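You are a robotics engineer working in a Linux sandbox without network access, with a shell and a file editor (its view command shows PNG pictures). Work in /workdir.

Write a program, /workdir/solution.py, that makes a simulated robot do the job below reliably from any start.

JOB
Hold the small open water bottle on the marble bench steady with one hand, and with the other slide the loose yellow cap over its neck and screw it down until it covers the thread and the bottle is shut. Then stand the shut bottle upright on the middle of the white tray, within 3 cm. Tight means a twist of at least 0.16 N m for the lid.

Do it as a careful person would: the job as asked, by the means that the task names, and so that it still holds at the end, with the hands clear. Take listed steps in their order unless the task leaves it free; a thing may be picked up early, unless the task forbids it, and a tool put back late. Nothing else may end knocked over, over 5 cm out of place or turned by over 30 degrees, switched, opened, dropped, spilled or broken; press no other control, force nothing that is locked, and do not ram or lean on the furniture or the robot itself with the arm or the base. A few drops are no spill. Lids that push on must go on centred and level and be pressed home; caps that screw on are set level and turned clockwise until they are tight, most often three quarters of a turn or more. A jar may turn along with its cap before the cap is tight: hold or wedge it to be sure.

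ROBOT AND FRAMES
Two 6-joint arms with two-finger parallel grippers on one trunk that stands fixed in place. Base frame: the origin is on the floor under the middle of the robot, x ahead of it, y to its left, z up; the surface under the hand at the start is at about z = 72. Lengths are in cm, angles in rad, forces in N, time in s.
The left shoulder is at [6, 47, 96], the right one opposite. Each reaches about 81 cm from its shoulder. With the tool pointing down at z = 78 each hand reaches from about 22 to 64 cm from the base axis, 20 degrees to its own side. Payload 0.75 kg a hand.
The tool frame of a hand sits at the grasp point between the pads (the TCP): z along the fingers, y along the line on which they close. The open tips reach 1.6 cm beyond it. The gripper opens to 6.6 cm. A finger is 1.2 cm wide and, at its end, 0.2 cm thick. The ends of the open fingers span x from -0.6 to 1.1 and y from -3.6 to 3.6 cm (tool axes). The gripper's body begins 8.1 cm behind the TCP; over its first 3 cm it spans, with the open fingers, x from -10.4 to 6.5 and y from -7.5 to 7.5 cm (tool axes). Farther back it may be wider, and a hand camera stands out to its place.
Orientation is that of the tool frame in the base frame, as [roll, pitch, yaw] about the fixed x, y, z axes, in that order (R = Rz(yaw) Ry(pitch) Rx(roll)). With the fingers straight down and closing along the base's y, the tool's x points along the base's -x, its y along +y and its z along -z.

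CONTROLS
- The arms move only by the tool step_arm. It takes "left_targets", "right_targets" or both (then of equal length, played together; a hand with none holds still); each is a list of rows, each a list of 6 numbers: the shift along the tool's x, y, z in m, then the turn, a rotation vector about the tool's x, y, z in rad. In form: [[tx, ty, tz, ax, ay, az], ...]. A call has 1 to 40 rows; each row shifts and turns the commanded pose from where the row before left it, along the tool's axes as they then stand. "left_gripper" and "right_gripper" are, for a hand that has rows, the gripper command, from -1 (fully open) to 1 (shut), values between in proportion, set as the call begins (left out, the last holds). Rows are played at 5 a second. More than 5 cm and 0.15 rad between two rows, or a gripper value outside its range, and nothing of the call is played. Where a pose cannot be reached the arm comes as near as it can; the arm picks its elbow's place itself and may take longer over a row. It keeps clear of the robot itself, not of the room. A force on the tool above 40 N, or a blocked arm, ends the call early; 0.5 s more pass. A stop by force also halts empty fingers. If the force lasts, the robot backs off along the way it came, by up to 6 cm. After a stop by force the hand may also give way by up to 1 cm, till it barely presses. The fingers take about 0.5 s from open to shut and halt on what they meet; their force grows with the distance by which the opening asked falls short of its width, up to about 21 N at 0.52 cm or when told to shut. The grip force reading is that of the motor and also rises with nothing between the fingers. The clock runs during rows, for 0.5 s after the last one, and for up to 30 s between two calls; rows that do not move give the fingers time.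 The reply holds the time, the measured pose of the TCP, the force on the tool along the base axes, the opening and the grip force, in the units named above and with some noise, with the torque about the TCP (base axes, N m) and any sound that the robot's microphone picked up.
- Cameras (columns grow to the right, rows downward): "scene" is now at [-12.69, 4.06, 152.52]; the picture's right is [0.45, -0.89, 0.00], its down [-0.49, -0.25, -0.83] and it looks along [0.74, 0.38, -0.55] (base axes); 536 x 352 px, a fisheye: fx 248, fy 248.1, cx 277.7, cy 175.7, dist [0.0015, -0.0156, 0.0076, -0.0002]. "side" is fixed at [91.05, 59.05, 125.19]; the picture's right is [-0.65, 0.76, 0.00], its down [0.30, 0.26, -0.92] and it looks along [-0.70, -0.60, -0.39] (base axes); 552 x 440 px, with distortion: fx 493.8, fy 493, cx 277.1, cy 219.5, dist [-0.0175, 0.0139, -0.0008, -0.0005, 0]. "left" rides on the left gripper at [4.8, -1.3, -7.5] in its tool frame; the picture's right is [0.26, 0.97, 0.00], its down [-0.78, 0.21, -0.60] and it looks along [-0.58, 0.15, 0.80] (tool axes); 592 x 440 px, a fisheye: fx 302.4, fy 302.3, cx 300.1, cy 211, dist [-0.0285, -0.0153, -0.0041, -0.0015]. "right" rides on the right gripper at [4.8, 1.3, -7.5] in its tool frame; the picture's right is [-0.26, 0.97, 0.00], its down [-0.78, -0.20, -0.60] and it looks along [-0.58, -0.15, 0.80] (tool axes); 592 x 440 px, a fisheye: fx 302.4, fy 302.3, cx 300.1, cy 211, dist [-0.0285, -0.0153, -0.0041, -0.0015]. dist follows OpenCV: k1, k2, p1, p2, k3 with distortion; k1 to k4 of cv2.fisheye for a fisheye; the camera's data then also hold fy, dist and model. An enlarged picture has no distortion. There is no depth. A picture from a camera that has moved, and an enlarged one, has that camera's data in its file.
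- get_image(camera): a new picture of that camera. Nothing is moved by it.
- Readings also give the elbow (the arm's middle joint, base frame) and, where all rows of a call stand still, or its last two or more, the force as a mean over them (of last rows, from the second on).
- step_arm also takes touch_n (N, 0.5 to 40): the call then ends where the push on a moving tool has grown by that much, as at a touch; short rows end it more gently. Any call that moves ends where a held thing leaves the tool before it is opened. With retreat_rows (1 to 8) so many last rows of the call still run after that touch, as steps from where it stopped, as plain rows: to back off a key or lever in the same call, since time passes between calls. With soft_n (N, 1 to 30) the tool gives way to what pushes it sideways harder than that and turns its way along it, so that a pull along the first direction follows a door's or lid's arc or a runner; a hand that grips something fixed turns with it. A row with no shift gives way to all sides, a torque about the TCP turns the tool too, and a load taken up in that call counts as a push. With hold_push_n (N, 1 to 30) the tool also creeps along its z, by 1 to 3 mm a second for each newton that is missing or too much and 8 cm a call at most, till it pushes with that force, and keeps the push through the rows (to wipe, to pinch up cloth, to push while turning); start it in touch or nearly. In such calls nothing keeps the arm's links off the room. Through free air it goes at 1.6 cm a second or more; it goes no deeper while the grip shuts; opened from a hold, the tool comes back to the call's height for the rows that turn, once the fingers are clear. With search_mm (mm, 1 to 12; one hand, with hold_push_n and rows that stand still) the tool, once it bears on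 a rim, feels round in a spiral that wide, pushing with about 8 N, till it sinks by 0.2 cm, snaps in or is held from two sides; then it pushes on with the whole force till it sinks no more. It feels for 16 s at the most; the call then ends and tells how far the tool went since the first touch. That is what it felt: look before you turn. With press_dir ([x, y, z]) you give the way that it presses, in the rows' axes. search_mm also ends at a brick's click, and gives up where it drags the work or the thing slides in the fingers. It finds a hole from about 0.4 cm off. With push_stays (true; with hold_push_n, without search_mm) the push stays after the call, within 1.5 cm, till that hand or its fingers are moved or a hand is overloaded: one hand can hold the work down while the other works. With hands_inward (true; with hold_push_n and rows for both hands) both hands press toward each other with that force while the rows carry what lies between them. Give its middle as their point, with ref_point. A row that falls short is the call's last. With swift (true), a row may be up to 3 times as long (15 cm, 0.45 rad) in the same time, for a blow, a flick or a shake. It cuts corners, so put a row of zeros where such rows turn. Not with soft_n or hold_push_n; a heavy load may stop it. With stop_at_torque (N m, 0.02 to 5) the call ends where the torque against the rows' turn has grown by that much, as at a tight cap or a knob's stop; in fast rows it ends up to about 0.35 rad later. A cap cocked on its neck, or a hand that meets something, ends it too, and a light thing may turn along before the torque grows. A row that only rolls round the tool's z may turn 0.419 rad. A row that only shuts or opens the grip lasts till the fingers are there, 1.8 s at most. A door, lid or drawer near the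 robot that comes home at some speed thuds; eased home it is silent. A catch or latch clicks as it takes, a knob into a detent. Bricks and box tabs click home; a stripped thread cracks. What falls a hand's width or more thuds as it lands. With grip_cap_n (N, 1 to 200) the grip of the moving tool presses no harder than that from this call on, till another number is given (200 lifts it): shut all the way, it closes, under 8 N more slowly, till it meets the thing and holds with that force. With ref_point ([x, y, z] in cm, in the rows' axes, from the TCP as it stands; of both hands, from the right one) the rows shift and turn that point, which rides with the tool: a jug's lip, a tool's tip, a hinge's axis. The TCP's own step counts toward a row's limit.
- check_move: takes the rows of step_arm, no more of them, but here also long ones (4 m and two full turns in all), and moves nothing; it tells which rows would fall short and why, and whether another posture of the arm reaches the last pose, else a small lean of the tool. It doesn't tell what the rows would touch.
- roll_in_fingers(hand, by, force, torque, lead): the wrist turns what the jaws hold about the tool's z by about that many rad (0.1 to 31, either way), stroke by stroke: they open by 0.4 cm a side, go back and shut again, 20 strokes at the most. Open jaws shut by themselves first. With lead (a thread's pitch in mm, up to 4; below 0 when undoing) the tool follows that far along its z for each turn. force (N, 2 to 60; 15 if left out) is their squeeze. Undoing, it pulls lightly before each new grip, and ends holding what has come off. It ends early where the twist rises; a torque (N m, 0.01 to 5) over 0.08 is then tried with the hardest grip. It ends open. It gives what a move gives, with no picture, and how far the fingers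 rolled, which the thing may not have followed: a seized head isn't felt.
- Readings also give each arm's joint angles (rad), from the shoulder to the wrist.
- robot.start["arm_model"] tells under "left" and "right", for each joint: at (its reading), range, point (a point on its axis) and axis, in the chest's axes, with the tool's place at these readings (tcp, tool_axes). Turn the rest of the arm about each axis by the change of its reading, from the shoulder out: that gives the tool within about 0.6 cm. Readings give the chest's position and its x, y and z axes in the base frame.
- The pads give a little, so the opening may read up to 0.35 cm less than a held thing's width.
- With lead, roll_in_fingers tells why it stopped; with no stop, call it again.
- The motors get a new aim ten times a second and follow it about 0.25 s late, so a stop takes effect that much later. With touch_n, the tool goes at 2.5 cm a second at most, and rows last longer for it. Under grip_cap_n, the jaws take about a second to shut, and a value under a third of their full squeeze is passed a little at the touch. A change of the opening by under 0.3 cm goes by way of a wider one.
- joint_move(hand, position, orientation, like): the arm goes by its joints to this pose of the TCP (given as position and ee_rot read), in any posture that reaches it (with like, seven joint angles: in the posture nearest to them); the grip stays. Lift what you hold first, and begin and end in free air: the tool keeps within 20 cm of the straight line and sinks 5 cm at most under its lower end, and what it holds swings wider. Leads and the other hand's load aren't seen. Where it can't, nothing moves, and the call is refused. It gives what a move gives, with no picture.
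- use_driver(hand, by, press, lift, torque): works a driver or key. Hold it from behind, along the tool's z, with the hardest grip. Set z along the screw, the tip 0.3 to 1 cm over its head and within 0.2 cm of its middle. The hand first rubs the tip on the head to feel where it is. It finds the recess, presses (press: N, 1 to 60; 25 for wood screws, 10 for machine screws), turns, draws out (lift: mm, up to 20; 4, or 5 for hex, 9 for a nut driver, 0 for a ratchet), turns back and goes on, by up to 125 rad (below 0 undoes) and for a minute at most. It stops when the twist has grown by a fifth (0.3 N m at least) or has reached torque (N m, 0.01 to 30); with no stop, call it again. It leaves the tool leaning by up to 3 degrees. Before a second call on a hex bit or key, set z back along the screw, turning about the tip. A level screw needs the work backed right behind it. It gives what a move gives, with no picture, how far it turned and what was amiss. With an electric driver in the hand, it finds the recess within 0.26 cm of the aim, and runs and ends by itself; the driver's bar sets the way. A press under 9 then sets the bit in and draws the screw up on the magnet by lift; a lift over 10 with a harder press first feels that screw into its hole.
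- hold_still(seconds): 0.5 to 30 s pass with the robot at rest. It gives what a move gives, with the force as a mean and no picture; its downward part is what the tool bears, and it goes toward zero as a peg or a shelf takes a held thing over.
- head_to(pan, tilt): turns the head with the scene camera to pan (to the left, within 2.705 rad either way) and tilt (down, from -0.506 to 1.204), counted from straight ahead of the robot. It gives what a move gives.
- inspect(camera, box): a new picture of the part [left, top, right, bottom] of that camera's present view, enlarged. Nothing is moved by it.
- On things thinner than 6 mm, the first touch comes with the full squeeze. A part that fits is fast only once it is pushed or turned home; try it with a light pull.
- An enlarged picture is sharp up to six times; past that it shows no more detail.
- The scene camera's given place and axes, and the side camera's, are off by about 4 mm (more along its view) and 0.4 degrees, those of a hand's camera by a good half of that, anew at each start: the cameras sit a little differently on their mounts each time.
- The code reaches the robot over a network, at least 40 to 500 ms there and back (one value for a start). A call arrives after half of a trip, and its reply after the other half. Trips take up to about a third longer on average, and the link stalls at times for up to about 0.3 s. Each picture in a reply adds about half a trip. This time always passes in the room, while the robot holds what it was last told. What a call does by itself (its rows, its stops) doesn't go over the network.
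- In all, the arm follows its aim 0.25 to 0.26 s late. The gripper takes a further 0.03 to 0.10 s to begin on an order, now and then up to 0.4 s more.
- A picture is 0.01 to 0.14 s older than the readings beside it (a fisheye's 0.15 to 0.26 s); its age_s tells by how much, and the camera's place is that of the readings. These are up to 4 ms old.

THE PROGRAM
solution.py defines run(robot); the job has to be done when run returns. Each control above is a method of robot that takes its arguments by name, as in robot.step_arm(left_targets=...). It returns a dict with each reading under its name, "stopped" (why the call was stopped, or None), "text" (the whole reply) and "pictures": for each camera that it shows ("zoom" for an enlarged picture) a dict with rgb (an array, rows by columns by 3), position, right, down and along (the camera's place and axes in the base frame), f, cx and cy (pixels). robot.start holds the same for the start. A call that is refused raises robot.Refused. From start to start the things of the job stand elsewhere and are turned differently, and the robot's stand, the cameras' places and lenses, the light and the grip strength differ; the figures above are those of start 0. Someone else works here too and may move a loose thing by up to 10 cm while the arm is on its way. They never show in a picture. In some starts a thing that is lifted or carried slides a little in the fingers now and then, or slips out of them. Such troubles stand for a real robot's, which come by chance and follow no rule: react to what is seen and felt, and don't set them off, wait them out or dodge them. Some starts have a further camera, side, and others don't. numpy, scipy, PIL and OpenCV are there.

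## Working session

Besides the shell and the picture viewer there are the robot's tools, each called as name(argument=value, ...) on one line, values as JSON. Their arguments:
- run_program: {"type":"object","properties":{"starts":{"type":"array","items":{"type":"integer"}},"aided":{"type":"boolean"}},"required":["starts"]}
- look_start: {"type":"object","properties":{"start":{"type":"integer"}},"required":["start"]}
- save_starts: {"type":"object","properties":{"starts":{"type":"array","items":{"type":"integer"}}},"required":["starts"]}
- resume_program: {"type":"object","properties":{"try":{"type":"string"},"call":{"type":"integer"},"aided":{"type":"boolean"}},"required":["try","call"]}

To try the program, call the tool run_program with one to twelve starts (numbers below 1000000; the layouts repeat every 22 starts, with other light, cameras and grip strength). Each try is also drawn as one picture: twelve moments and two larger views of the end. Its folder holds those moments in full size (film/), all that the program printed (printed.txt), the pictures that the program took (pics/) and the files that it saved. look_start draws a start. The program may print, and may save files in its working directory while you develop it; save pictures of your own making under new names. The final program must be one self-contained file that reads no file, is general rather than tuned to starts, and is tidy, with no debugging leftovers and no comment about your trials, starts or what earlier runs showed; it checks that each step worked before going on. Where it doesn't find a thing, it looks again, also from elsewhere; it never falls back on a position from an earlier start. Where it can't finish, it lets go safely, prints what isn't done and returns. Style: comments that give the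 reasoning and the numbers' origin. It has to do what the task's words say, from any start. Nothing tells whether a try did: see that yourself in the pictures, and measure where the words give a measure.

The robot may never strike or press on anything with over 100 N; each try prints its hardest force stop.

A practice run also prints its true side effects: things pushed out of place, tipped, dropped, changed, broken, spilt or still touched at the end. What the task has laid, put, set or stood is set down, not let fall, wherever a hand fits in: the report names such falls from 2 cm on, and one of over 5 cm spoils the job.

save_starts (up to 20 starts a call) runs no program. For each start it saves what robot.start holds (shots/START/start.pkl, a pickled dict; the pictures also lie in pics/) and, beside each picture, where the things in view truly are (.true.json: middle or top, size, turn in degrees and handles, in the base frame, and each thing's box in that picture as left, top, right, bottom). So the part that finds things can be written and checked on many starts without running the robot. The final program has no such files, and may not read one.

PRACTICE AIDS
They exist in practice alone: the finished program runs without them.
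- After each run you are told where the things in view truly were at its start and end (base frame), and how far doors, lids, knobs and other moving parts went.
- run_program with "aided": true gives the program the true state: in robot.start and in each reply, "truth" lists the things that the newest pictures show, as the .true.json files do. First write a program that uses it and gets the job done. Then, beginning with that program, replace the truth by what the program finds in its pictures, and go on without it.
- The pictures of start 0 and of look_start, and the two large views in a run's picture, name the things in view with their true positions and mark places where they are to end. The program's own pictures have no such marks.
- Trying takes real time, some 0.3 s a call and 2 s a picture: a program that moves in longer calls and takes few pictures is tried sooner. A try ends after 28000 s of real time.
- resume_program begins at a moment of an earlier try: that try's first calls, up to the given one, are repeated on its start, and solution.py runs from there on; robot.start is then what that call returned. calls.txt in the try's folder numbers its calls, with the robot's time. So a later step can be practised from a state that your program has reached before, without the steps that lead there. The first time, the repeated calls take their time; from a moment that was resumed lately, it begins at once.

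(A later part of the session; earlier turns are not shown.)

```bash
cd /workdir; cat dev/p1_vision.py
```

```text
import cv2
import numpy as np
from scipy.optimize import least_squares
from scipy.spatial.transform import Rotation

# Sizes in cm, measured on the things and in enlarged pictures of them.
BENCH = 72.0                      # height of the marble
CAP_R, CAP_H = 1.58, 1.3
CAP_TOP_R, CAP_SHOULDER = 1.53, 0.55   # its rounded upper rim: radius, height over the middle
RING_R, RING_H = 1.59, 0.45       # the yellow band that stays under the thread
RING_UP = 19.85                   # its middle, over the bottle's foot
LIP_UP = 21.3
# The cap's middle over the band's: resting on the lip, over the neck, screwed home.
ON_LIP, SEATED, HOME = LIP_UP - RING_UP + CAP_H / 2, 1.42, 1.15
BODY_R = 3.2
LABEL_UP = (7.0, 11.5)
TRAY_SIZE, TRAY_RIM = (23.1, 29.7), 1.9
SPAN = 6.6                        # of the open fingers
UP = np.array([0.0, 0.0, 1.0])


def turn_of(vector):
    return Rotation.from_rotvec(vector).as_matrix()


def vector_of(turn):
    return Rotation.from_matrix(turn).as_rotvec()


def unit(v):
    return v / np.linalg.norm(v, axis=-1, keepdims=True)


def circle(radius, count, height=0.0):
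    a = np.arange(count) * 2 * np.pi / count
    return np.c_[radius * np.cos(a), radius * np.sin(a), np.full(count, height)]


# ---------------------------------------------------------------- pictures

class View:
    """A picture with its lens and the pose from which it was taken."""

    def __init__(self, picture):
        self.rgb = picture["rgb"].astype(np.float32)
        self.place = np.array(picture["position"], float)
        axes = np.c_[picture["right"], picture["down"], picture["along"]]
        self.axes = Rotation.from_matrix(axes).as_matrix()
        self.focal = np.array([picture["f"], picture.get("fy", picture["f"])])
        self.middle = np.array([picture["cx"], picture["cy"]]) - 0.5   # to pixel middles
        self.fisheye = picture["dist"] if picture.get("model") == "fisheye" else None

    def _bend(self, angle):
        return 1 + sum(k * angle ** (2 * i + 2) for i, k in enumerate(self.fisheye))

    def pixels(self, points):
        c = (points - self.place) @ self.axes
        if self.fisheye is None:
            scale = 1 / np.maximum(c[..., 2], 1e-3)
        else:
            off = np.maximum(np.hypot(c[..., 0], c[..., 1]), 1e-9)
            angle = np.minimum(np.arctan2(off, c[..., 2]), 1.4)
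            scale = angle * self._bend(angle) / off
        return c[..., :2] * scale[..., None] * self.focal + self.middle

    def rays(self, pixels):
        flat = (np.asarray(pixels, float) - self.middle) / self.focal
        if self.fisheye is not None:
            angle = bent = np.maximum(np.linalg.norm(flat, axis=-1), 1e-9)
            for _ in range(10):
                angle = np.minimum(bent / self._bend(angle), 1.4)
            flat = flat * (np.tan(angle) / bent)[..., None]
        return unit(np.concatenate([flat, np.ones_like(flat[..., :1])], -1)) @ self.axes.T

    def at_height(self, pixels, z):
        rays = self.rays(pixels)
        return self.place + rays * ((z - self.place[2]) / rays[..., 2])[..., None]

    def colours(self, points):
        return sample(self.rgb, self.pixels(points))


def sample(image, pixels):
    """Image values at a table of pixel places; black beyond the border."""
    pixels = np.clip(pixels, -9, 9999).astype(np.float32)
    return cv2.remap(image, pixels[..., 0], pixels[..., 1], cv2.INTER_LINEAR)


def blue_share(rgb):
    """Blue over red: about 0.16 for the cap, 0.55 for marble, over 0.85 for white."""
    return (rgb[..., 2] + 2) / (rgb[..., 0] + 2)


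def is_yellow(rgb):
    green = rgb[..., 1] / (rgb[..., 0] + 1)
    return (blue_share(rgb) < 0.33) & (green > 0.62) & (green < 1.0) & (rgb[..., 0] > 60)


def is_pale(rgb):
    return (blue_share(rgb) > 0.76) & (rgb[..., 2] > 60)


def yellow_pixels(view, most=3000):
    found = np.argwhere(is_yellow(view.rgb))[:, ::-1]
    return found[::len(found) // most + 1]


def on_bench(points):
    """Within the part of the bench that the arms can work on."""
    return (points[:, 0] > 17) & (points[:, 0] < 70) & (points[:, 1] > -55) & (points[:, 1] < 42)


def find_cap(view, z=BENCH + CAP_H / 2):
    """The middle of a cap-sized yellow patch at this height, or None."""
    spots = view.at_height(yellow_pixels(view), z)
    spots = spots[on_bench(spots)]
    if not len(spots):
        return None
    inside = np.r_[circle(0.5, 6), circle(1.25, 18)]
    around = circle(2.6, 24)
    score = (is_yellow(view.colours(spots[:, None] + inside)).mean(1)
             - is_yellow(view.colours(spots[:, None] + around)).mean(1))
    best = spots[score.argmax()]
    near = (score > score.max() - 0.1) & (np.linalg.norm(spots - best, axis=1) < 1.5)
    return spots[near].mean(0) if score.max() > 0.75 else None


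def bottle_guesses(view):
    """Places, best first, where something pale and as slim as the bottle stands."""
    spots = np.mgrid[20:68, -45:45, 0:1].reshape(3, -1).T + BENCH * UP
    back = unit((view.place - spots) * [1, 1, 0])
    across = np.cross(UP, back)

    def pale(side, front, heights):
        base = spots + side * across + front * back
        return is_pale(view.colours(base[:, None] + heights[:, None] * UP)).mean(1)

    heights = np.arange(3.0, 12.0)
    score = (np.mean([pale(side, 2.5, heights) for side in (-2, 0, 2)], 0)
             - np.mean([pale(side, 0, heights) for side in (-4.5, 4.5)], 0)
             - 0.5 * pale(0, 0, np.array([-6.0, -5.0, 18.0, 19.0])))
    guesses = []
    while score.max() > 0.3 and len(guesses) < 4:
        guesses.append(spots[score.argmax()])
        score[np.linalg.norm(spots - guesses[-1], axis=1) < 6] = 0
    return guesses


def find_ring(view, foot, near=None):
    """The middle of the yellow band, or None. It is known by the label under it or, since a
    hand may hide that, by being within 1 cm of a given place."""
    spots = view.at_height(yellow_pixels(view), foot + RING_UP)
    spots = spots[on_bench(spots)]
    if not len(spots):
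        return None
    # Only the half that faces the camera shows plainly. Each yellow pixel is
    # tried as the nearest point of that half.
    back = unit((view.place - spots) * [1, 1, 0])
    across = np.cross(UP, back)
    spots = spots - RING_R * back

    def arc(radius, half_angle, drop=0.0):
        a = np.linspace(-half_angle, half_angle, 15)[:, None]
        rim = np.cos(a) * back[:, None] + np.sin(a) * across[:, None]
        return view.colours(spots[:, None] + radius * rim - drop * UP)

    band = is_yellow(arc(RING_R - 0.05, 1.4)).mean(1) - is_yellow(arc(RING_R + 0.4, 1.4, 0.4)).mean(1)
    label = np.mean([is_pale(arc(BODY_R, 0.8, RING_UP - up)).mean(1)
                     for up in np.linspace(*LABEL_UP, 4)], 0)
    score = band * (label > 0.5 if near is None else np.linalg.norm((spots - near)[:, :2], axis=1) < 1.0)
    return spots[score.argmax()] if score.max() > 0.5 else None


def find_tray(view):
    """The tray's middle and heading, or None. Dark parts (the robot) count neither way."""
    cell = 0.5
    xs, ys = np.arange(0, 85, cell), np.arange(-35, 70, cell)
    grid = np.stack(np.broadcast_arrays(xs[:, None], ys, BENCH + TRAY_RIM), -1)
    rgb = view.colours(grid)
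    vote = np.where(is_pale(rgb), 1, np.where((rgb[..., 0] > 60) & (blue_share(rgb) < 0.7), -1, 0))
    span = np.arange(-22, 22.1, cell)
    offsets = np.stack(np.broadcast_arrays(span[:, None], span, 0), -1)
    best = (0, None)
    for heading in np.radians(np.arange(0, 180, 3)):
        out = tray_distance(offsets, (np.zeros(3), heading))
        shape = np.where(out <= 0, 1, np.where(out < 2, -1, 0)).astype(np.float32)
        score = cv2.filter2D(vote.astype(np.float32), -1, shape, borderType=cv2.BORDER_CONSTANT)
        share = score.max() / np.abs(shape).sum()
        if share > best[0]:
            best = (share, (grid[np.unravel_index(score.argmax(), score.shape)], heading))
    return best[1] if best[0] > 0.55 else None


def tray_distance(points, tray):
    """How far points lie outside the tray's outline, seen from above; below 0 inside it."""
    middle, heading = tray
    beyond = np.abs(((points - middle) @ turn_of(heading * UP))[..., :2]) - np.array(TRAY_SIZE) / 2
    return np.linalg.norm(np.maximum(beyond, 0), axis=-1) + np.minimum(beyond.max(-1), 0)


def fit_edges(view, rim, middle, leeway, reaches):
    """Moves an upright, round, yellow thing till its outline lies on the yellow edges.

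    rim(back) gives points of the outline, counted from the middle, and the way that is outward
    at each; back points from the thing toward the camera. leeway is how far the middle may be
    off along x, y and z; reaches are the search widths of each round, all in cm.
    Returns the middle and the share of the outline that was found.
    """
    yellowness = view.rgb[..., 0] * 0.55 - view.rgb[..., 2]      # zero on marble
    yellowness = cv2.GaussianBlur(np.maximum(yellowness, 0), (0, 0), 1.0)
    change = np.zeros(3)
    for reach in reaches:
        points, outward = rim(unit((view.place - middle - change) * [1, 1, 0]))
        points = points + middle
        start = view.pixels(points + change)
        per_cm = view.focal[0] / np.linalg.norm(middle + change - view.place)
        normal = unit(view.pixels(points + change + 0.01 * outward) - start)
        steps = np.arange(-reach * per_cm, reach * per_cm + 0.1, 0.5)
        lines = start[:, None] + steps[:, None] * normal[:, None]
        profile = sample(yellowness, lines)
        fall = (profile[:, :-4] - profile[:, 4:]) * is_yellow(sample(view.rgb, lines[:, 2:-2] - 2.5 * normal[:, None]))
        best = np.clip(fall.argmax(1), 1, fall.shape[1] - 2)
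        rows = np.arange(len(best))
        found = fall[rows, best] > 3
        if found.sum() < 10:
            return middle, 0.0
        edge = steps[best + 2] + 0.5 * np.clip(peak_offset(*(fall[rows, best + k] for k in (-1, 0, 1))), -1, 1)

        def misses(change):
            return (((view.pixels(points + change) - start) * normal).sum(1) - edge)[found] / per_cm

        # Edges scatter by about 0.02 cm; neighbours share their errors, hence the loose 0.1.
        def costs(change):
            soft = max(0.02, reach / 6)
            miss = misses(change)
            return np.r_[np.sign(miss) * soft * np.sqrt(np.log1p((miss / soft) ** 2)) / 0.1, change / leeway]

        change = least_squares(costs, change).x
    return middle + change, (np.abs(misses(change)) < 0.05).sum() / len(points)


def fit_cap(view, middle, leeway, reaches=(0.5, 0.25, 0.12)):
    """The cap seen from above: its lower rim bounds it in front, its upper rim behind."""
    def rim(back):
        outward = circle(1, 72)
        outward = outward[np.abs(outward @ back) > 0.2]
        return np.where((outward @ back)[:, None] > 0, CAP_R * outward - CAP_H / 2 * UP,
                        CAP_TOP_R * outward + CAP_SHOULDER * UP), outward
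    return fit_edges(view, rim, middle, leeway, reaches)


def fit_ring(view, middle, leeway, reaches=(0.5, 0.25, 0.12)):
    """The band seen from above: the lower edge of the half that faces the camera."""
    def rim(back):
        outward = circle(1, 120)
        outward = outward[outward @ back > 0]
        return RING_R * outward - RING_H / 2 * UP, outward
    return fit_edges(view, rim, middle, leeway, reaches)


def best_shift(view, image, outline, outward, rounds):
    """The shift that lays an outline where the image is lower inside it than outside.

    Each round tries a grid round the last result: (step, steps each way per axis, distance
    of the samples from the outline). Returns the shift and the mean contrast there.
    """
    image, shift = cv2.GaussianBlur(image, (0, 0), 1.0), np.zeros(3)
    for step, counts, apart in rounds:
        shifts = shift + step * np.mgrid[tuple(np.s_[-n:n + 1] for n in counts)].reshape(3, -1).T
        outside, inside = (sample(image, view.pixels(shifts[:, None] + outline + way * outward))
                           for way in (apart, -apart))
        contrast = (outside - inside).mean(1)
        shift = shifts[contrast.argmax()]
    return shift, contrast.max()


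def find_neck(view, guess, capped):
    """The band's middle as seen from below, by the outline of the yellow, or None."""
    outward = circle(1, 48)
    facing = outward @ unit((view.place - guess) * [1, 1, 0])
    front, sides = outward[facing > 0], outward[np.abs(facing + 0.15) < 0.35]
    radius, height = (CAP_TOP_R, HOME + CAP_SHOULDER) if capped else (RING_R, RING_H / 2)
    outline = guess + np.r_[radius * front + height * UP, RING_R * sides - RING_H / 4 * UP]
    shift, contrast = best_shift(view, np.minimum(blue_share(view.rgb), 0.65), outline, np.r_[front, sides],
                                 ((0.15, (17, 17, 7), 0.14), (0.04, (9, 9, 9), 0.08)))
    print("   neck score", round(float(contrast), 3), shift)  #DBG
    return guess + shift if contrast > 0.1 else None


def find_tips(view, place, axes):
    """How far the open, dark fingertips lie from where the camera's data put them (tool axes)."""
    corners = np.array([[-0.25, 0, 0.9], [-0.1, 0, 1.6], [0.85, 0, 1.6], [1.08, 0, 0.9]])
    edges = np.diff(corners, axis=0)
    outline = (corners[:-1, None] + np.linspace(0.1, 0.9, 6)[:, None] * edges[:, None]).reshape(-1, 3)
    outline = np.r_[outline + [0, SPAN / 2, 0], outline - [0, SPAN / 2, 0]]
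    outward = np.tile(np.repeat(unit(np.cross(edges, [0, 1, 0])), 6, 0), (2, 1))
    shift, contrast = best_shift(view, np.log(view.rgb.sum(2) + 30), place + outline @ axes.T,
                                 outward @ axes.T, ((0.08, (10, 10, 10), 0.1), (0.02, (6, 6, 6), 0.1)))
    print("   tips", round(float(contrast), 3), shift @ axes)  #DBG
    return shift @ axes if contrast > 0.4 else np.zeros(3)


def peak_offset(before, peak, after):
    """Where a parabola through three samples has its top."""
    return 0.5 * (before - after) / np.minimum(before - 2 * peak + after, -1e-9)
```

```bash
cd /workdir; cat dev/p2_marble.py; cat dev/p3_arm.py
```

```text
class Marble:
    """The veins of the bench as the head camera sees them: a map to find a hand camera by.

    The arms' readings are off by degrees, the head camera only by tenths of one. So a hand
    picture is laid flat on the bench and its pose is changed till the veins meet the map's.
    """

    CELL = 0.15
    XS, YS = np.arange(18, 85, CELL), np.arange(-66, 48, CELL)

    def __init__(self, views):
        self.grid = np.stack(np.broadcast_arrays(self.XS[:, None], self.YS, BENCH), -1)
        veins, seen = zip(*map(self.veins, views))
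        self.map = sum(veins) / np.maximum(sum(seen), 1)

    def veins(self, view):
        """Fine contrast of the marble seen from above, and where marble is seen at all."""
        rgb = cv2.GaussianBlur(view.colours(self.grid), (0, 0), 1.0) + 1
        share, light = blue_share(rgb), rgb.sum(2)
        seen = (share > 0.38) & (share < 0.74) & (light > 120)
        seen = cv2.erode(seen.astype(np.uint8), np.ones((5, 5), np.uint8)).astype(np.float32)
        grey = np.log(rgb[..., 1] + rgb[..., 2]) * seen
        smooth = cv2.GaussianBlur(grey, (0, 0), 6) / (cv2.GaussianBlur(seen, (0, 0), 6) + 1e-6)
        return np.clip((grey - smooth) * seen, -0.06, 0.06), seen   # clipped: shadows' edges

    def matches(self, view, half, reach):
        """Pairs of places: a patch of the picture, and where the map has that patch."""
        veins, seen = self.veins(view)
        pairs = []
        for i in range(half, len(self.XS) - half, half):
            for j in range(half, len(self.YS) - half, half):
                box = np.s_[i - half:i + half, j - half:j + half]
                if seen[box].mean() < 0.8:
                    continue
                top, left = max(i - half - reach, 0), max(j - half - reach, 0)
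                area = self.map[top:i + half + reach, left:j + half + reach]
                fit = cv2.matchTemplate(area, veins[box], cv2.TM_CCORR)
                a, b = np.unravel_index(fit.argmax(), fit.shape)
                if not (0 < a < fit.shape[0] - 1 and 0 < b < fit.shape[1] - 1):
                    continue
                full = np.linalg.norm(veins[box]) * np.linalg.norm(area[a:a + 2 * half, b:b + 2 * half])
                if fit[a, b] > 0.45 * full:
                    slip = [top + a + half - i + peak_offset(*fit[a - 1:a + 2, b]),
                            left + b + half - j + peak_offset(*fit[a, b - 1:b + 2]), 0]
                    pairs.append((self.grid[i, j], self.grid[i, j] + self.CELL * np.array(slip)))
        return np.array(pairs)

    def locate(self, view):
        """Puts the view at its true pose. False, with the view unchanged, if it can't."""
        place, axes = view.place, view.axes
        # A nod of a few degrees stretches a slanting view past matching, so several are tried.
        for nod in (0, 0.05, -0.05, 0.1, -0.1):
            view.place, view.axes = place, turn_of(nod * unit(np.cross(UP, axes[:, 2]))) @ axes
            if self.refine(view):
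                return True
        view.place, view.axes = place, axes
        return False

    def refine(self, view):
        place, axes = view.place, view.axes
        change = np.zeros(6)
        for half, reach, slack in ((24, 44, 3.0), (16, 8, 1.2), (16, 4, 0.8)):   # in cells
            pairs = self.matches(view, half, reach)
            if len(pairs) < 12:
                return False
            rays = (pairs[:, 0] - view.place) @ view.axes

            def misses(change):
                eye, way = place + change[3:], rays @ (turn_of(change[:3]) @ axes).T
                hit = eye + way * ((BENCH - eye[2]) / way[:, 2])[:, None]
                return (hit - pairs[:, 1])[:, :2] / self.CELL

            for scale in (10 * slack, 3 * slack, slack):
                change = least_squares(lambda c: np.r_[misses(c).ravel(), c[:3] * 10, c[3:]],
                                       change, loss="cauchy", f_scale=scale).x
            view.place, view.axes = place + change[3:], turn_of(change[:3]) @ axes
        good = np.linalg.norm(misses(change), axis=1) < 1.5
        self.last = (int(good.sum()), len(good))  #DBG
        return good.sum() >= 50 and good.mean() > 0.5


# ---------------------------------------------------------------- arms

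FREE = [0, 1, 3, 4, 5, 6]    # the readings list seven joints, of which the third is fixed
# Friction holds each joint this far (rad) behind its command, whichever way it last went.
PLAY = np.array([2.5, 18.0, 7.0, 2.0, 3.0, 3.0]) / 1000
OPEN, SHUT = -1.0, 1.0


def pointing_down(heading):
    """Tool axes with the fingers straight down and the camera looking along the heading."""
    return turn_of(heading * UP) @ np.diag([-1.0, 1.0, -1.0])


def pointing_out(heading, dip=0.0):
    """Tool axes with the fingers along the heading, closing level, the camera below."""
    return turn_of(heading * UP) @ turn_of([0, dip - np.pi / 2, 0]) @ pointing_down(0)


def opening(width):
    return 1 - 2 * width / SPAN


class Arm:
    """One arm, moved in true coordinates.

    It keeps three things: the pose last commanded (rows count from there), where each joint
    stands in its friction band, and how far the true hand lies from the pose that is read.
    """

    def __init__(self, rig, name):
        self.rig, self.name = rig, name
        model, chest = rig.robot.start["arm_model"][name], rig.robot.start["chest position"]
        self.rest = np.array(model["at"])[FREE]
        self.limits = np.array(model["range"])[FREE].T
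        self.points = np.array(model["point"])[FREE] + chest
        self.hinges = unit(np.array(model["axis"])[FREE])
        self.rest_place = np.array(model["tcp"]) + chest
        self.rest_axes = Rotation.from_matrix(np.array(model["tool_axes"]).T).as_matrix()
        self.shoulder = self.points[1]
        self.shift, self.twist = np.zeros(3), np.eye(3)
        self.mount = find_tips(View(rig.state["pictures"][name]), *self.read_pose())
        self.forget_command()

    def reading(self, what):
        return np.array(self.rig.state[f"{self.name}_{what}"])

    def read_pose(self):
        return self.reading("position"), Rotation.from_euler("xyz", self.reading("ee_rot")).as_matrix()

    def pose(self):
        place, axes = self.read_pose()
        return place + self.shift, self.twist @ axes

    def width(self):
        return float(self.reading("grip_width"))

    def forward(self, joints):
        """The tool's place and axes at these joint angles, and the Jacobian."""
        turn, offset, hinges, points = np.eye(3), np.zeros(3), [], []
        for hinge, point, angle in zip(self.hinges, self.points, joints - self.rest):
            hinges.append(turn @ hinge)
            points.append(turn @ point + offset)
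            step = turn_of(hinge * angle)
            offset, turn = offset + turn @ (point - step @ point), turn @ step
        place = turn @ self.rest_place + offset
        jacobian = np.c_[np.cross(hinges, place - np.array(points)), hinges].T
        return place, turn @ self.rest_axes, jacobian

    def inverse(self, place, axes, joints):
        """The joint angles near the given ones that reach a pose, or None."""
        weight = np.array([1, 1, 1, 30, 30, 30])     # 1 rad counts as 30 cm
        for _ in range(50):
            at, turned, jacobian = self.forward(joints)
            miss = weight * np.r_[place - at, vector_of(axes @ turned.T)]
            if np.linalg.norm(miss) < 2e-3:
                return joints
            jacobian = weight[:, None] * jacobian
            step = np.linalg.solve(jacobian.T @ jacobian + 0.05 * np.eye(6), jacobian.T @ miss)
            joints = np.clip(joints + step * min(1, 0.3 / np.abs(step).max()), *self.limits)
        return None

    def joints(self):
        """From the tool's pose where that works, since it is read more finely than the joints."""
        coarse = self.reading("joint angles")[FREE]
        fine = self.inverse(*self.read_pose(), coarse)
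        return coarse if fine is None else fine

    def forget_command(self):
        self.command, self.play = self.joints(), np.zeros(6)

    def plan(self, place, axes, pace, spin):
        """Joint commands along the straight way to a true pose, each led by its friction."""
        start_place, start_axes = self.read_pose()
        shift, turn = place - self.shift - start_place, vector_of(self.twist.T @ axes @ start_axes.T)
        count = int(np.clip(np.ceil(max(np.linalg.norm(shift) / pace, np.linalg.norm(turn) / spin)), 1, 38))
        joints = turned_at = self.joints()
        base, play, commands = self.command - self.play - joints, self.play, []
        for part in np.arange(1, count + 1) / count:
            joints = self.inverse(start_place + part * shift, turn_of(part * turn) @ start_axes, joints)
            if joints is None:
                raise Trouble(f"the {self.name} hand cannot reach {np.round(place)}")
            moves = np.abs(joints - turned_at) > 0.0007
            play = np.where(moves, PLAY * np.sign(joints - turned_at), play)
            turned_at = np.where(moves, joints, turned_at)
            commands.append(base + joints + play)
        return commands

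    def rows(self, commands):
        poses = [self.forward(joints)[:2] for joints in [self.command, *commands]]
        return [[*map(float, (p1 - p0) @ a0 / 100), *map(float, vector_of(a0.T @ a1))]
                for (p0, a0), (p1, a1) in zip(poses, poses[1:])]

    def send(self, commands, grip=None, **options):
        """Plays joint commands. True if they ran to their end."""
        before = self.joints()
        options[f"{self.name}_targets"] = self.rows(commands) + [[0.0] * 6]
        if grip is not None:
            options[f"{self.name}_gripper"] = grip
        reply = self.rig.call("step_arm", **options)
        if reply["stopped"] or "out of reach" in reply["text"]:
            extra(reply); print("     from", before, "cmds", commands[0], commands[1 % len(commands)], commands[-1], "now", self.joints())  #DBG
            self.forget_command()
            return False
        self.play = np.clip(self.play + commands[-1] - self.command - (self.joints() - before), -PLAY, PLAY)
        self.command = commands[-1]
        return True

    def move(self, place, axes=None, pace=2.5, spin=0.1, **options):
        """Straight to a true pose, at so many cm and rad a row."""
        axes = self.pose()[1] if axes is None else axes
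        return self.send(self.plan(place, axes, pace, spin), **options)

    def travel(self, place, axes=None, **options):
        """A move through what should be free air."""
        if not self.move(place, axes, **options):
            raise Trouble(f"the {self.name} hand was stopped on its way")

    def settle(self, place, axes, within, tries, pace=1.0):
        """Repeats a move till the readings show the hand there."""
        for _ in range(tries):
            at, turned = self.pose()
            if np.linalg.norm(place - at) < within and np.linalg.norm(vector_of(axes @ turned.T)) < max(0.01, within / 20):
                break
            self.move(place, axes, pace=pace)

    def bear_down(self, place, axes):
        """Lowers the hand over the place in small steps, till what it holds stops it."""
        for _ in range(8):
            height = self.pose()[0][2]
            self.move(np.r_[place[:2], height - 0.35], axes, pace=0.2)
            if height - self.pose()[0][2] < 0.12:
                break

    def roll(self, angle, sink=0.0, spin=0.14, **options):
        """Turns the last joint alone, so about the fingers' true axis, while sinking so many cm."""
        down = np.linalg.solve(self.forward(self.command)[2], np.r_[-sink * UP, 0, 0, 0])
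        count = int(np.ceil(abs(angle) / spin))
        return self.send([self.command + part * (down + angle * np.eye(6)[5])
                          for part in np.arange(1, count + 1) / count], **options)

    def unwind(self):
        """Brings a wound wrist back; a straight move might take the short way, into its stop."""
        joints = self.joints()
        if abs(joints[5] - joints[0]) > 1.2:
            self.roll(joints[0] - joints[5], spin=0.3)

    def grip(self, value, rows=3, **options):
        self.send([self.command] * rows, grip=value, **options)
        return self.width()

    def swing(self, place, axes, like):
        """By the joints to a true pose; for changes of posture, in free air."""
        place, axes = place - self.shift, self.twist.T @ axes
        joints = self.inverse(place, axes, np.array(like, float))
        if joints is None:
            raise Trouble(f"the {self.name} hand cannot reach {np.round(place)}")
        before = self.joints()
        self.rig.call("joint_move", hand=self.name, position=place.tolist(),
                      orientation=Rotation.from_matrix(axes).as_euler("xyz").tolist(),
                      like=np.insert(joints, 2, 0).tolist())
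        print("  swing", self.name, "asked", joints, "got", self.reading("joint angles"), "place", place, self.read_pose()[0])  #DBG
        self.command, self.play = joints, PLAY * np.sign(joints - before)

    def look(self, marble=None):
        """A picture from the hand camera at its true pose; the marble, if given, renews that."""
        view = self.rig.picture(self.name)
        tool, tool_axes = self.read_pose()
        read_place, read_axes = view.place - tool_axes @ self.mount, view.axes
        view.place = tool + self.shift + self.twist @ (read_place - tool)
        view.axes = self.twist @ read_axes
        view.located = marble is not None and marble.locate(view)
        if view.located:
            self.twist = view.axes @ read_axes.T
            self.shift = view.place + self.twist @ (tool - read_place) - tool
        if marble is not None: print("  look", self.name, view.located, getattr(marble, "last", None), "shift", self.shift, "twist", np.degrees(vector_of(self.twist)))  #DBG
        return view


class Trouble(Exception):
    """A step cannot be done."""


class Rig:
    """The robot with its latest readings."""

    def __init__(self, robot):
        self.robot, self.state = robot, robot.start
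        self.left, self.right = Arm(self, "left"), Arm(self, "right")

    def call(self, tool, **arguments):
        self.state = getattr(self.robot, tool)(**arguments)
        return self.state

    def picture(self, camera):
        reply = self.robot.get_image(camera=camera)
        debug_picture(self, camera, reply)  #DBG
        return View(reply["pictures"][camera])

    def enlarged(self, camera, view, point, half):
        """The part of a view round a point, enlarged, at that view's pose."""
        size = np.array(view.rgb.shape[1::-1])
        middle = np.clip(np.round(view.pixels(np.array(point, float))), half, size - half)
        box = [int(edge) for edge in (*(middle - half), *(middle + half))]
        reply = self.robot.inspect(camera=camera, box=box)
        debug_picture(self, "zoom", reply)  #DBG
        zoom = View(reply["pictures"]["zoom"])
        zoom.place, zoom.axes = view.place, view.axes
        return zoom
```

```bash
cd /workdir; sed -n 1,420p dev/p4_job.py
```

```text
# ---------------------------------------------------------------- the job

PARK = {"left": np.array([22.0, 42.0, 110.0]), "right": np.array([28.0, -42.0, 110.0])}
LOOKOUTS = [("right", 30, -25), ("left", 30, 20), ("right", 28, -5), ("right", 44, -25), ("left", 44, 25)]
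FORCE = ()  #DBG
TRAY_FLOOR = BENCH + 0.4
TRAY_WALL = 2.5            # from the tray's outline to its flat floor
OVER_RIM = TRAY_RIM + 1.5
NECK_GRIP = 0.9            # TCP over the band; the slanted tips then end where the cone begins
HAND = 20.0                # wrist to TCP
BODY_GRIP = 12.0           # over the foot: high, to be stiff, but 2 cm under the cone
CAP_GRIP = 1.25            # TCP over the cap's middle; the tips then end just over its rim
OVER_BOTTLE = 97.5         # a TCP height at which a held cap passes 2 cm over the lip
WIND = 2.7                 # the wrist is used this far each way; its stops are at 3.05
LOOSE = 3.6                # rad that the cap must run free; its thread is 4.7 long
LEAD = (SEATED - HOME) / (1.5 * np.pi)     # cm that it sinks per rad


def flat(v):
    return np.linalg.norm(v[..., :2], axis=-1)


def bearing(v):
    return np.arctan2(v[..., 1], v[..., 0])


def way(heading):
    return np.stack([np.cos(heading), np.sin(heading), 0 * heading], -1)


def at(place, z):
    return np.array([place[0], place[1], z])


class Job:
    def __init__(self, robot):
        self.rig = Rig(robot)
        self.left, self.right = self.rig.left, self.rig.right
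        self.floor = BENCH         # what the bottle stands on
        self.capped = self.shut = self.cap_in_hand = False
        self.marble = self.wide = self.ring = self.cap = self.tray = None

    # ---- looking

    def survey(self):
        self.let_go()
        self.rig.call("head_to", pan=0, tilt=0.85)
        self.wide = self.rig.picture("scene")
        left_half, right_half = (self.from_head([45, y, BENCH], 90) for y in (25, -25))
        self.marble = Marble([left_half, right_half])
        self.tray = self.search("tray", find_tray, [left_half, self.wide])
        guesses = bottle_guesses(self.wide)
        if self.ring is not None:      # the label doesn't stand out against the white tray
            guesses.insert(0, at(self.ring, BENCH))
        self.ring, on_neck = self.search("bottle", self.find_bottle, (self.from_head(guess + 13 * UP, 40) for guess in guesses))
        self.floor, self.capped = self.floor_at(self.ring), on_neck or self.shut
        if not self.capped:
            self.cap = self.search("cap", find_cap, [right_half, left_half])
        print("survey ring", self.ring, "cap", self.cap, "tray", self.tray, truth(self.rig))  #DBG

    def from_head(self, point, half):
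        return self.rig.enlarged("scene", self.wide, point, half)

    def search(self, name, finder, views):
        """Tries the head's views first, then the hand cameras from several places."""
        for view in views:
            found = finder(view)
            if found is not None and name not in FORCE:  #DBG
                return found  #DBG
            continue  #DBG
            if found is not None:
                return found
        for side, x, y in LOOKOUTS:
            arm = getattr(self.rig, side)
            arm.travel(np.array([x, y, 105.0]), pointing_down(0))
            found = finder(arm.look(self.marble))
            print("SEARCH", name, side, x, y, found)  #DBG
            self.park(arm)
            if found is not None:
                return found
        raise Trouble(f"the {name} is not to be seen")

    def find_bottle(self, view):
        """The band's middle and whether the cap is on the neck, or None."""
        ring = find_ring(view, BENCH)
        if ring is not None and self.floor_at(ring) > BENCH:
            ring = find_ring(view, TRAY_FLOOR)
        if ring is None:
            return None
        cap = find_cap(view, ring[2] + HOME)
        on_neck = cap is not None and flat(cap - ring) < 1.5
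        return (at(cap, ring[2]) if on_neck else ring), on_neck

    def check_bottle(self):
        view = self.from_head(self.ring - 7 * UP, 40)
        seen = find_cap(view, self.ring[2] + HOME) if self.capped else find_ring(view, self.floor, self.ring)
        print("  check", seen, truth(self.rig))  #DBG
        if seen is None or flat(seen - self.ring) > 1.2:
            raise Trouble("the bottle is not where it was")
        return at(seen, self.floor + RING_UP)

    # ---- moving about

    def park(self, arm):
        place, axes = arm.pose()
        if arm.joints()[4] < 0.3:
            arm.move(at(place, 106))
            arm.swing(PARK[arm.name], pointing_down(0), arm.rest)
            return
        if place[2] < OVER_BOTTLE - 0.5:
            arm.move(at(place, OVER_BOTTLE + 1), pace=1.5)
        arm.unwind()
        if np.linalg.norm(place - PARK[arm.name]) > 2:
            arm.move(PARK[arm.name], pointing_down(0))

    def side_heading(self, place):
        """From the left shoulder, but turned right as far as keeps the hand off the platform."""
        room = np.minimum((place[..., 0] - 26) / HAND, (place[..., 0] - 29) / 11)
        return np.minimum(bearing(place - self.left.shoulder), -np.arccos(np.clip(room, -0.2, 1)))

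    def stretch(self, places):
        """By how many cm the left arm is too short to lift the bottle at these places."""
        return flat(places - HAND * way(self.side_heading(places)) - self.left.shoulder) - 48.5

    def unfit(self, places):
        """By how many cm a place for the bottle fails its worst demand; below 0 it is good."""
        lacks = [self.stretch(places), flat(places - self.right.shoulder) - 53.5, 28 - places[..., 0],
                 4.3 - tray_distance(places, self.tray)]
        if not self.capped:
            left_hand = places - 13 * way(self.side_heading(places))
            lacks += [12.3 - flat(places - self.cap), 17.8 - flat(left_hand - self.cap)]
        return np.max(lacks, 0)

    def floor_at(self, place):
        return TRAY_FLOOR if tray_distance(place, self.tray) < 0 else BENCH

    def room_at(self, places):
        """How many cm a bottle standing at these places has to spare from rim and cap."""
        out = tray_distance(places, self.tray)
        room = np.maximum(out, -out - TRAY_WALL)
        return (room if self.capped else np.minimum(room, flat(places - self.cap) - CAP_R)) - BODY_R

    def carry(self, arm, goal, attitude, clearance, leg, slide):
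        """Lifts the held bottle, takes it toward the goal in short legs and sets it down.

        attitude(place) gives the hand's axes, slide() how far the bottle has sunk in the
        fingers. A bottle that has slid is set down at the first free place, to be gripped anew;
        the legs are short so that a foot which then drags cannot tip it. True if it got there.
        """
        place = arm.pose()[0]
        over_foot, sunk, arrived = place[2] - self.floor, 0.0, False
        try:
            for _ in range(30):
                high = BENCH + clearance + over_foot + sunk
                ahead = at(goal() - place, 0)
                if arm.pose()[0][2] > high - 0.4:
                    place = place + ahead * min(1, leg / max(flat(ahead), 1e-6))
                arm.travel(at(place, high), attitude(place), pace=0.9, spin=0.05)
                sunk = slide()
                show(arm, f"carry sunk {sunk:.2f}", at(place, high))  #DBG
                arrived = flat(goal() - arm.pose()[0]) < 0.6
                if arrived or ((sunk > 0.4 or arm.reading("gripper_force") < 8) and self.room_at(place) > 0.5):
                    break
        finally:
            self.floor = self.floor_at(place)
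            self.ring = at(place, self.floor + RING_UP)
            if arm.width() > 1.0:
                self.set_down(arm, at(place, self.floor + over_foot + sunk), attitude(place))
        return arrived

    def set_down(self, arm, place, axes):
        """Lowers the bottle, the last part in 0.4 cm steps till the hand sinks no more."""
        if arm.pose()[0][2] > place[2] + 1.2:
            arm.move(place + 0.8 * UP, axes, pace=0.5)
        heights = [arm.pose()[0][2]]
        for _ in range(12):
            arm.move(at(place, heights[-1] - 0.4), axes, pace=0.2)
            show(arm, "lower", place)  #DBG
            heights.append(arm.pose()[0][2])
            # Friction alone can stall the arm for one step, so above the place it takes two.
            steps = 1 if heights[-1] < place[2] else 2
            if len(heights) > steps and heights[-1 - steps] - heights[-1] < 0.12 * steps:
                break
        arm.grip(OPEN, rows=4)
        show(arm, "released", place)  #DBG

    def let_go(self):
        if self.cap_in_hand and self.right.width() > 1.0:
            self.right.settle(at(self.right.pose()[0], OVER_BOTTLE), self.right.pose()[1], 1.0, 2)
            self.right.unwind()
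            self.right.move(at(self.cap, OVER_BOTTLE), self.over_cap(self.cap))
            self.lay_cap(self.cap)
        self.cap_in_hand = False
        for arm in (self.right, self.left):
            if arm.width() < SPAN - 0.15:
                arm.grip(OPEN)
        for arm in (self.right, self.left):
            self.park(arm)

    # ---- the steps

    def make_room(self):
        """Brings bottle and cap to where both hands can work on them."""
        places = np.mgrid[24:52:0.5, -28:12:0.5, 0:1].reshape(3, -1).T + self.ring[2] * UP
        blocked = self.room_at(np.linspace(self.ring, places, 20)[3:]).min(0) < 1
        spot = places[(np.maximum(self.unfit(places), -1.8) + blocked + 0.01 * flat(places - self.ring)).argmin()]
        print("spot", spot, self.unfit(spot))  #DBG
        if self.unfit(spot) > -0.7 and not self.capped and flat(self.cap - self.ring) > 12 and self.cap[1] > -22:
            self.pick_cap()
            self.right.travel(self.right.pose()[0] + 1.5 * UP, pace=1.0)
            free = np.array([[x, -30.0, self.cap[2]] for x in (30, 38, 46)])
            self.lay_cap(free[flat(free - self.ring).argmax()])
        else:
            self.shift_bottle(spot)

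    def slanted(self, place):
        """The right hand's axes at the neck: steep, or flatter where it must reach far."""
        out = place - self.right.shoulder
        return pointing_out(bearing(out), np.interp(flat(out), [62, 72], [1.0, 0.6]))

    def home_on_band(self):
        self.ring, seen = fit_ring(self.right.look(self.marble), self.ring, (0.4, 0.4, 0.05), (0.8, 0.5, 0.25, 0.12))
        print("  ring by hand", self.ring, seen)  #DBG
        if seen < 0.4:
            raise Trouble("the bottle is not where it was")

    def shift_bottle(self, spot):
        """The right hand carries the bottle by its neck, just clear of what lies in the way."""
        right, axes = self.right, self.slanted(self.ring)
        right.travel(self.ring + NECK_GRIP * UP - 11 * axes[:, 2], axes)
        right.look(self.marble)
        self.check_bottle()
        for back in (5, 0):
            right.travel(self.ring + NECK_GRIP * UP - back * axes[:, 2], axes, pace=1.5)
            self.home_on_band()
        for _ in range(8):
            right.settle(self.ring + NECK_GRIP * UP, self.slanted(self.ring), 0.25, 3)
            width = right.grip(SHUT, rows=4)
            show(right, "neck", self.ring + NECK_GRIP * UP)  #DBG
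            if not 2.0 < width < 3.3:
                raise Trouble("the neck is not between the fingers")
            self.home_on_band()
            place, axes = right.pose()
            band = (self.ring - place) @ axes
            free = self.room_at(np.linspace(self.ring, spot, 30)).min() > 0.5 and self.floor == BENCH
            if self.carry(right, lambda: spot, self.slanted, 1.4 if free else OVER_RIM, 2.5, lambda: self.band_sunk(band)):
                break
            self.home_on_band()
        place, axes = right.pose()
        right.travel(place - 8 * axes[:, 2], pace=1.5)

    def band_sunk(self, band):
        """How far the right camera sees the band below its former place in the tool's axes."""
        view = self.right.look(self.marble)
        place, axes = self.right.pose()
        was = place + axes @ band
        fits = [fit_ring(view, was - low * UP, (0.05, 0.05, 0.3)) for low in (0, 0.6, 1.2, 1.8)]
        ring, seen = max(fits, key=lambda fit: fit[1])
        if seen < 0.3 or self.right.width() < 1.0:
            raise Trouble("the bottle has slipped from the fingers")
        return was[2] - ring[2]

    def reach_bottle(self):
        """The left hand comes level round the neck, where it has 2 cm to spare on each side."""
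        left = self.left
        heading = self.side_heading(self.ring)
        level, ahead = pointing_out(heading), way(heading)
        standoff = self.ring - 13 * ahead
        wrist = standoff - HAND * ahead - left.shoulder
        left.swing(at(standoff, 104), pointing_out(heading, 0.1), [-bearing(wrist), 0.2, 2.2, 0, -0.8, 0])
        self.check_bottle()
        for height, dip in ((-1, 0.42), (-3, 0.5)):
            left.travel(standoff + height * UP, pointing_out(heading, dip))
            if left.look(self.marble).located:
                break
        else:
            raise Trouble("the left hand cannot tell where it is")
        for back in (7, 3, 0):
            self.check_bottle()
            left.travel(self.ring - UP - back * ahead, level, pace=1.5)
            self.home_on_neck()

    def home_on_neck(self):
        """The level hand sees no marble, so the neck tells it where it is."""
        seen = find_neck(self.left.look(), self.ring, self.capped)
        if seen is None:
            raise Trouble("the left hand does not see the neck")
        self.left.shift = self.left.shift + self.ring - seen

    def hold_bottle(self):
        """The fingers, only 0.2 cm wider than the body, slide down over it from the neck."""
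        left = self.left
        level = pointing_out(self.side_heading(self.ring))
        left.settle(self.ring - 2.5 * UP, level, 0.15, 3)
        self.home_on_neck()
        body = at(self.ring, self.floor + BODY_GRIP)
        left.settle(body + 4 * UP, level, 0.15, 2)
        left.travel(body, level, pace=0.6)
        show(left, "body", body)  #DBG
        width = left.grip(SHUT, rows=4)
        show(left, "held", body)  #DBG
        if not 5.3 < width < 6.3:
            raise Trouble("the bottle is not between the fingers")
        self.ring = self.check_bottle()

    def over_cap(self, place):
        """Near the bottle the hand turns its narrow side to it."""
        toward = bearing(self.ring - place)
        return pointing_down(toward - np.pi / 2 * np.sign(toward) if flat(self.ring - place) < 17 else 0)

    def pick_cap(self):
        right, axes = self.right, self.over_cap(self.cap)
        right.travel(at(self.cap, OVER_BOTTLE + 1), axes)
        for height in (88, 79, 75.5):
            right.travel(at(self.cap, height), axes, pace=2.0)
            cap = find_cap(right.look(self.marble))
            print("  cap", cap)  #DBG
            if cap is None or flat(cap - self.cap) > 2.0:
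                raise Trouble("the cap is not where it was")
            self.cap = cap
        goal = self.cap + CAP_GRIP * UP
        right.settle(goal + 0.6 * UP, axes, 0.15, 2)
        right.settle(goal, axes, 0.12, 3)
        show(right, "at cap", goal)  #DBG
        width = right.grip(SHUT, rows=4)
        show(right, "cap", goal)  #DBG
        if not 2.8 < width < 3.3:
            raise Trouble("the cap is not between the fingers")
        self.cap_in_hand = True

    def lay_cap(self, place):
        """Carries the cap level from where the hand is to over the place, and sets it down."""
        right = self.right
        axes = right.pose()[1]
        right.move(at(place, right.pose()[0][2]), axes, pace=1.5)
        right.move(place + (CAP_GRIP + 1.0) * UP, axes, pace=2.0)
        right.bear_down(place, axes)
        right.grip(OPEN)
        self.cap_in_hand = False

    def sight(self, marble=None):
        """The middle of the held cap. Renews the band's place from the same picture, so the
        camera's own error cancels between the two."""
        right = self.right
        if right.width() < 2.5:
            raise Trouble("the cap has slipped from the fingers")
        zoom = self.rig.enlarged("right", right.look(marble), self.ring + 2 * UP, 110)
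        place, axes = right.pose()
        fits = [fit_cap(zoom, place + (CAP_GRIP + slid) * axes[:, 2], (0.3, 0.3, 0.3)) for slid in (0, 0.6)]
        cap, cap_seen = max(fits, key=lambda fit: fit[1])
        # The cap is blacked out, or its edge would be taken for the band's.
        outline = zoom.pixels(cap + np.r_[circle(CAP_R + 0.1, 36, -CAP_H / 2), circle(CAP_R + 0.1, 36, CAP_H / 2)])
        cv2.fillConvexPoly(zoom.rgb, cv2.convexHull(outline.round().astype(np.int32)), (0, 0, 0))
        guesses = at(self.ring, self.floor + RING_UP) + np.r_[circle(0, 1), circle(0.6, 4)]
        ring, ring_seen = max((fit_ring(zoom, guess, (0.5, 0.5, 0.15)) for guess in guesses), key=lambda fit: fit[1])
        print("  sight cap", cap, round(cap_seen, 2), "ring", ring, round(ring_seen, 2), "off", cap - ring, "in tool", (cap - place) @ axes, truth(self.rig))  #DBG
        if min(cap_seen, ring_seen) < 0.35:
            raise Trouble("cap and neck are not to be made out")
        self.ring = ring
        return cap

    def line_up(self, axes):
        """Brings the cap just over the lip. Gives the TCP's place with the cap on the neck."""
        right = self.right
        right.travel(at(self.ring, OVER_BOTTLE) - 0.3 * axes[:, 0], axes)
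        for step in range(6):
            cap = self.sight(None if step else self.marble)
            miss = self.ring + ON_LIP * UP - cap
            if step == 5 or miss[2] > 0.3 or (flat(miss) < 0.1 and miss[2] > -0.65):
                return right.pose()[0] + miss - (ON_LIP - SEATED) * UP
            right.move(right.pose()[0] + miss + (0.35 if step else 0.7) * UP, axes, pace=0.5)
            show(right, "align")  #DBG

    def set_cap_on(self):
        """Slides the held cap over the neck, and lets go of it there."""
        right = self.right
        axes = pointing_down(bearing(-right.pose()[1][:, 0]))
        for _ in range(3):
            right.settle(at(right.pose()[0], OVER_BOTTLE), axes, 1.0, 2, pace=3.0)
            seat = self.line_up(axes)
            right.move(seat - 0.15 * UP, axes, pace=0.25)
            show(right, "seat", seat)  #DBG
            right.bear_down(seat, axes)
            show(right, "borne", seat)  #DBG
            if right.pose()[0][2] < seat[2] + 0.4:
                break
        self.capped, self.cap_in_hand = True, False

    def grip_on_neck(self, angle):
        """Grips the cap where it sits on the neck, with the last joint at this angle."""
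        right = self.right
        right.grip(OPEN)
        right.roll(angle - right.joints()[5], spin=0.3)
        right.look(self.marble)
        axes = pointing_down(bearing(-right.pose()[1][:, 0]))
        for _ in range(2):
            cap = find_cap(right.look(), self.floor + RING_UP + SEATED)
            if cap is None or flat(cap - self.ring) > 1.5:
                raise Trouble("the cap is not on the neck")
            right.settle(cap + CAP_GRIP * UP, axes, 0.12, 3)
        width = right.grip(SHUT, rows=4)
        show(right, "regrip", cap + CAP_GRIP * UP)  #DBG
        if not 2.7 < width < 3.4:
            raise Trouble("the cap is not between the fingers")

    def turn_cap(self):
        """Turns the cap clockwise in one stroke. True if it ran its thread and then came tight."""
        right = self.right
        start, free, firm = right.joints()[5], [], 0
        while len(free) < 3:
            if not right.roll(LOOSE / 3, LOOSE / 3 * LEAD, 0.12, stop_at_torque=0.3):
                return False
            free.append(right.reading("wrist_torque")[2])
            show(right, f"turned {right.joints()[5] - start:.2f} L {self.left.reading('wrist_torque')[2]}")  #DBG
        if free[-1] > 0.25:
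            return False
        friction, twist = min(np.median(free), 0.12), 0.0
        for _ in range(30):
```

```bash
cd /workdir; sed -n 420,530p dev/p4_job.py; cat dev/dbg.py; ls runs | tail -20
```

```text
        for _ in range(30):
            angle, spin = (0.25, 0.085) if twist < 0.1 else (0.06, 0.03)
            angle = min(angle, 3.0 - right.joints()[5])
            if angle < 0.03:
                break
            right.roll(angle, angle * LEAD, spin)
            if right.width() < 2.7:
                raise Trouble("the cap has slipped from the fingers")
            twist = right.reading("wrist_torque")[2] - friction
            show(right, f"turned {right.joints()[5] - start:.2f} L {self.left.reading('wrist_torque')[2]}")  #DBG
            firm += twist > 0.21
            if twist > 0.33 or firm == 3:
                print("TIGHT after", round(right.joints()[5] - start, 2), "twist", twist)  #DBG
                return True
        return False

    def screw_cap(self):
        right = self.right
        if self.capped:
            right.travel(at(self.ring, OVER_BOTTLE), pointing_down(0))
        else:
            self.pick_cap()
        for _ in range(3):
            if self.cap_in_hand:
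                self.set_cap_on()
            checkpoint(self, 'seated')  #DBG
            self.grip_on_neck(-WIND)
            right.bear_down(*right.pose())
            show(right, "borne")  #DBG
            if self.turn_cap():
                self.shut = True
                right.grip(OPEN)
                self.park(right)
                return
            # It jammed or did not catch: a full stroke back frees it, to be set on anew.
            print("UNDO")  #DBG
            self.grip_on_neck(WIND)
            for _ in range(2):
                right.roll(-WIND, -WIND * LEAD)
            self.capped, self.cap_in_hand = False, True
        raise Trouble("the cap does not catch the thread")

    def stand_on_tray(self):
        """The left hand carries the bottle by the neck, with the cap's rim resting on its fingers."""
        left = self.left
        level = pointing_out(self.side_heading(self.ring))
        left.grip(OPEN)
        left.travel(at(left.pose()[0], self.ring[2] - 1), level, pace=1.0)
        self.home_on_neck()
        neck = self.ring - 0.15 * UP
        left.settle(neck, level, 0.15, 3)
        width = left.grip(SHUT, rows=4)
        show(left, "under cap", neck)  #DBG
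        if not 2.3 < width < 3.5:
            raise Trouble("the neck is not between the fingers")
        self.carry(left, lambda: self.tray[0], lambda place: pointing_out(self.side_heading(place)), OVER_RIM, 8,
                   lambda: self.cap_sunk(width))

    def cap_sunk(self, width):
        """Fingers that stand wider have the cap between them, not on them. Over the tray, the
        head camera also tells anew where tray and cap are, for the arm's error has changed."""
        left = self.left
        if left.width() < 1.0:
            raise Trouble("the bottle has slipped from the fingers")
        sunk = 1.0 if left.width() > width + 0.2 else 0.0
        place = left.pose()[0]
        if flat(self.tray[0] - place) < 8:
            self.tray = find_tray(self.from_head([45, 25, BENCH], 90)) or self.tray
            cap = find_cap(self.from_head(place, 20), place[2] + HOME + 0.15 - sunk)
            print("tray now", self.tray, "cap", None if cap is None else cap - place)  #DBG
            if cap is not None:
                left.shift = left.shift + at(cap - place, 0)
        return sunk

    def run(self):
        shifts = 0
        for _ in range(12):
            try:
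                self.survey()
                if self.shut and flat(self.ring - self.tray[0]) < 1.8:
                    print("DONE")  #DBG
                    return
                if shifts < 5 and (self.stretch if self.shut else self.unfit)(self.ring) > 0:
                    self.make_room()
                    shifts += 1
                    continue
                self.reach_bottle()
                if not self.shut:
                    self.hold_bottle()
                    self.screw_cap()
                    checkpoint(self, 'screwed')  #DBG
                self.stand_on_tray()
            except (Trouble, self.rig.robot.Refused) as trouble:
                print("TROUBLE:", trouble, truth(self.rig))  #DBG
        try:
            self.let_go()
        except (Trouble, self.rig.robot.Refused) as trouble:
            print("TROUBLE:", trouble)
        print("NOT DONE")


def run(robot):
    robot = Proxy(robot, robot.start)  #DBG
    Job(robot).run()


import pickle, os
np.set_printoptions(precision=2, suppress=True, linewidth=200)
def debug_picture(rig, camera, reply):
    if reply.get("truth"): rig.truth = {**getattr(rig, "truth", {}), **{t["name"]: t for t in reply["truth"]}}
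def truth(rig):
    T = {**getattr(rig, "truth", {}), **{t["name"]: t for t in rig.state.get("truth", [])}}
    return " ".join(f"{n[:5]} {T[n]['centre']} yaw {T[n]['yaw']} tilt {T[n]['tilt']};" for n in ("still water bottle", "lid") if n in T)
def show(arm, tag="", goal=None):
    p, R = arm.pose()
    print(f"[{arm.rig.state['time']}] {tag} {arm.name} p", p, "z", R[:, 2], *(() if goal is None else ("err", p - goal)), "F", arm.reading("contact_force"), "T", arm.reading("wrist_torque"), "w", arm.width(), arm.reading("gripper_force"), truth(arm.rig))
def extra(reply):
    print("   >>", reply["stopped"], [l for l in reply["text"].split("\n") if not l.startswith(("left_", "right_", "time", "chest", "head"))])
FITS=[]
def debug_fit(view, model, edges):
    im = cv2.resize(view.rgb.astype(np.uint8), None, fx=2, fy=2)
    for p in edges: cv2.circle(im, tuple(int(round(v*2+.5)) for v in p), 2, (255, 0, 0), -1)
    for p in model: cv2.circle(im, tuple(int(round(v*2+.5)) for v in p), 1, (0, 0, 255), -1)
    FITS.append(im)
    if False: cv2.imwrite(f"fit{len(FITS):02d}.jpg", im[..., ::-1])
class Proxy:
    def __init__(s,robot,start): s.r=robot; s.start=start; s.n=0; s.Refused=robot.Refused
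    def __getattr__(s,n):
        f=getattr(s.r,n)
        def g(**k):
            s.n+=1
            return f(**k)
        return g
def checkpoint(job,name):
    robot=job.rig.robot
    print("CHECKPOINT",name,robot.n)
    d={k:v for k,v in job.__dict__.items() if k not in('rig','left','right','marble','wide')}
    w=job.wide.__dict__.copy();w['rgb']=w['rgb'].astype(np.uint8)
    start={k:v for k,v in robot.start.items()}
    pickle.dump(dict(job=d,wide=w,map=job.marble.map.astype(np.float16),start=start,n=robot.n,arms={a.name:{k:v for k,v in a.__dict__.items() if k!='rig'} for a in(job.left,job.right)}),open(f'ck_{name}.pkl','wb'))
def restore(robot,path):
    S=pickle.load(open(path,'rb'))
    job=Job(Proxy(robot,S['start']));job.rig.robot.n=S['n']
    job.rig.call('hold_still',seconds=0.5)
    for a in(job.left,job.right): a.__dict__.update(S['arms'][a.name])
    m=Marble.__new__(Marble);m.grid=np.stack(np.broadcast_arrays(m.XS[:,None],m.YS,BENCH),-1);m.map=S['map'].astype(np.float32)
    job.__dict__.update(S['job']);job.marble=m
    job.wide=View.__new__(View);job.wide.__dict__.update(S['wide'])
    return job
import builtins
def print(*a):
    line=" ".join(map(str,a))
    if os.path.basename(os.getcwd()) == "dev": return builtins.print(line)
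    with open("log.txt","a") as f: f.write(line+"\n")
    if line.startswith(("TROUBLE","NOT DONE","DONE","TIGHT","UNDO","SEARCH")): builtins.print(line[:90].split(" still")[0])
031_start41
031_start42
031_start43
031_start44
031_start45
031_start46
031_start47
031_start48
032_start36
032_start37
032_start41
032_start44
032_start48
032_start49
032_start50
032_start51
032_start52
032_start53
032_start54
032_start55
```

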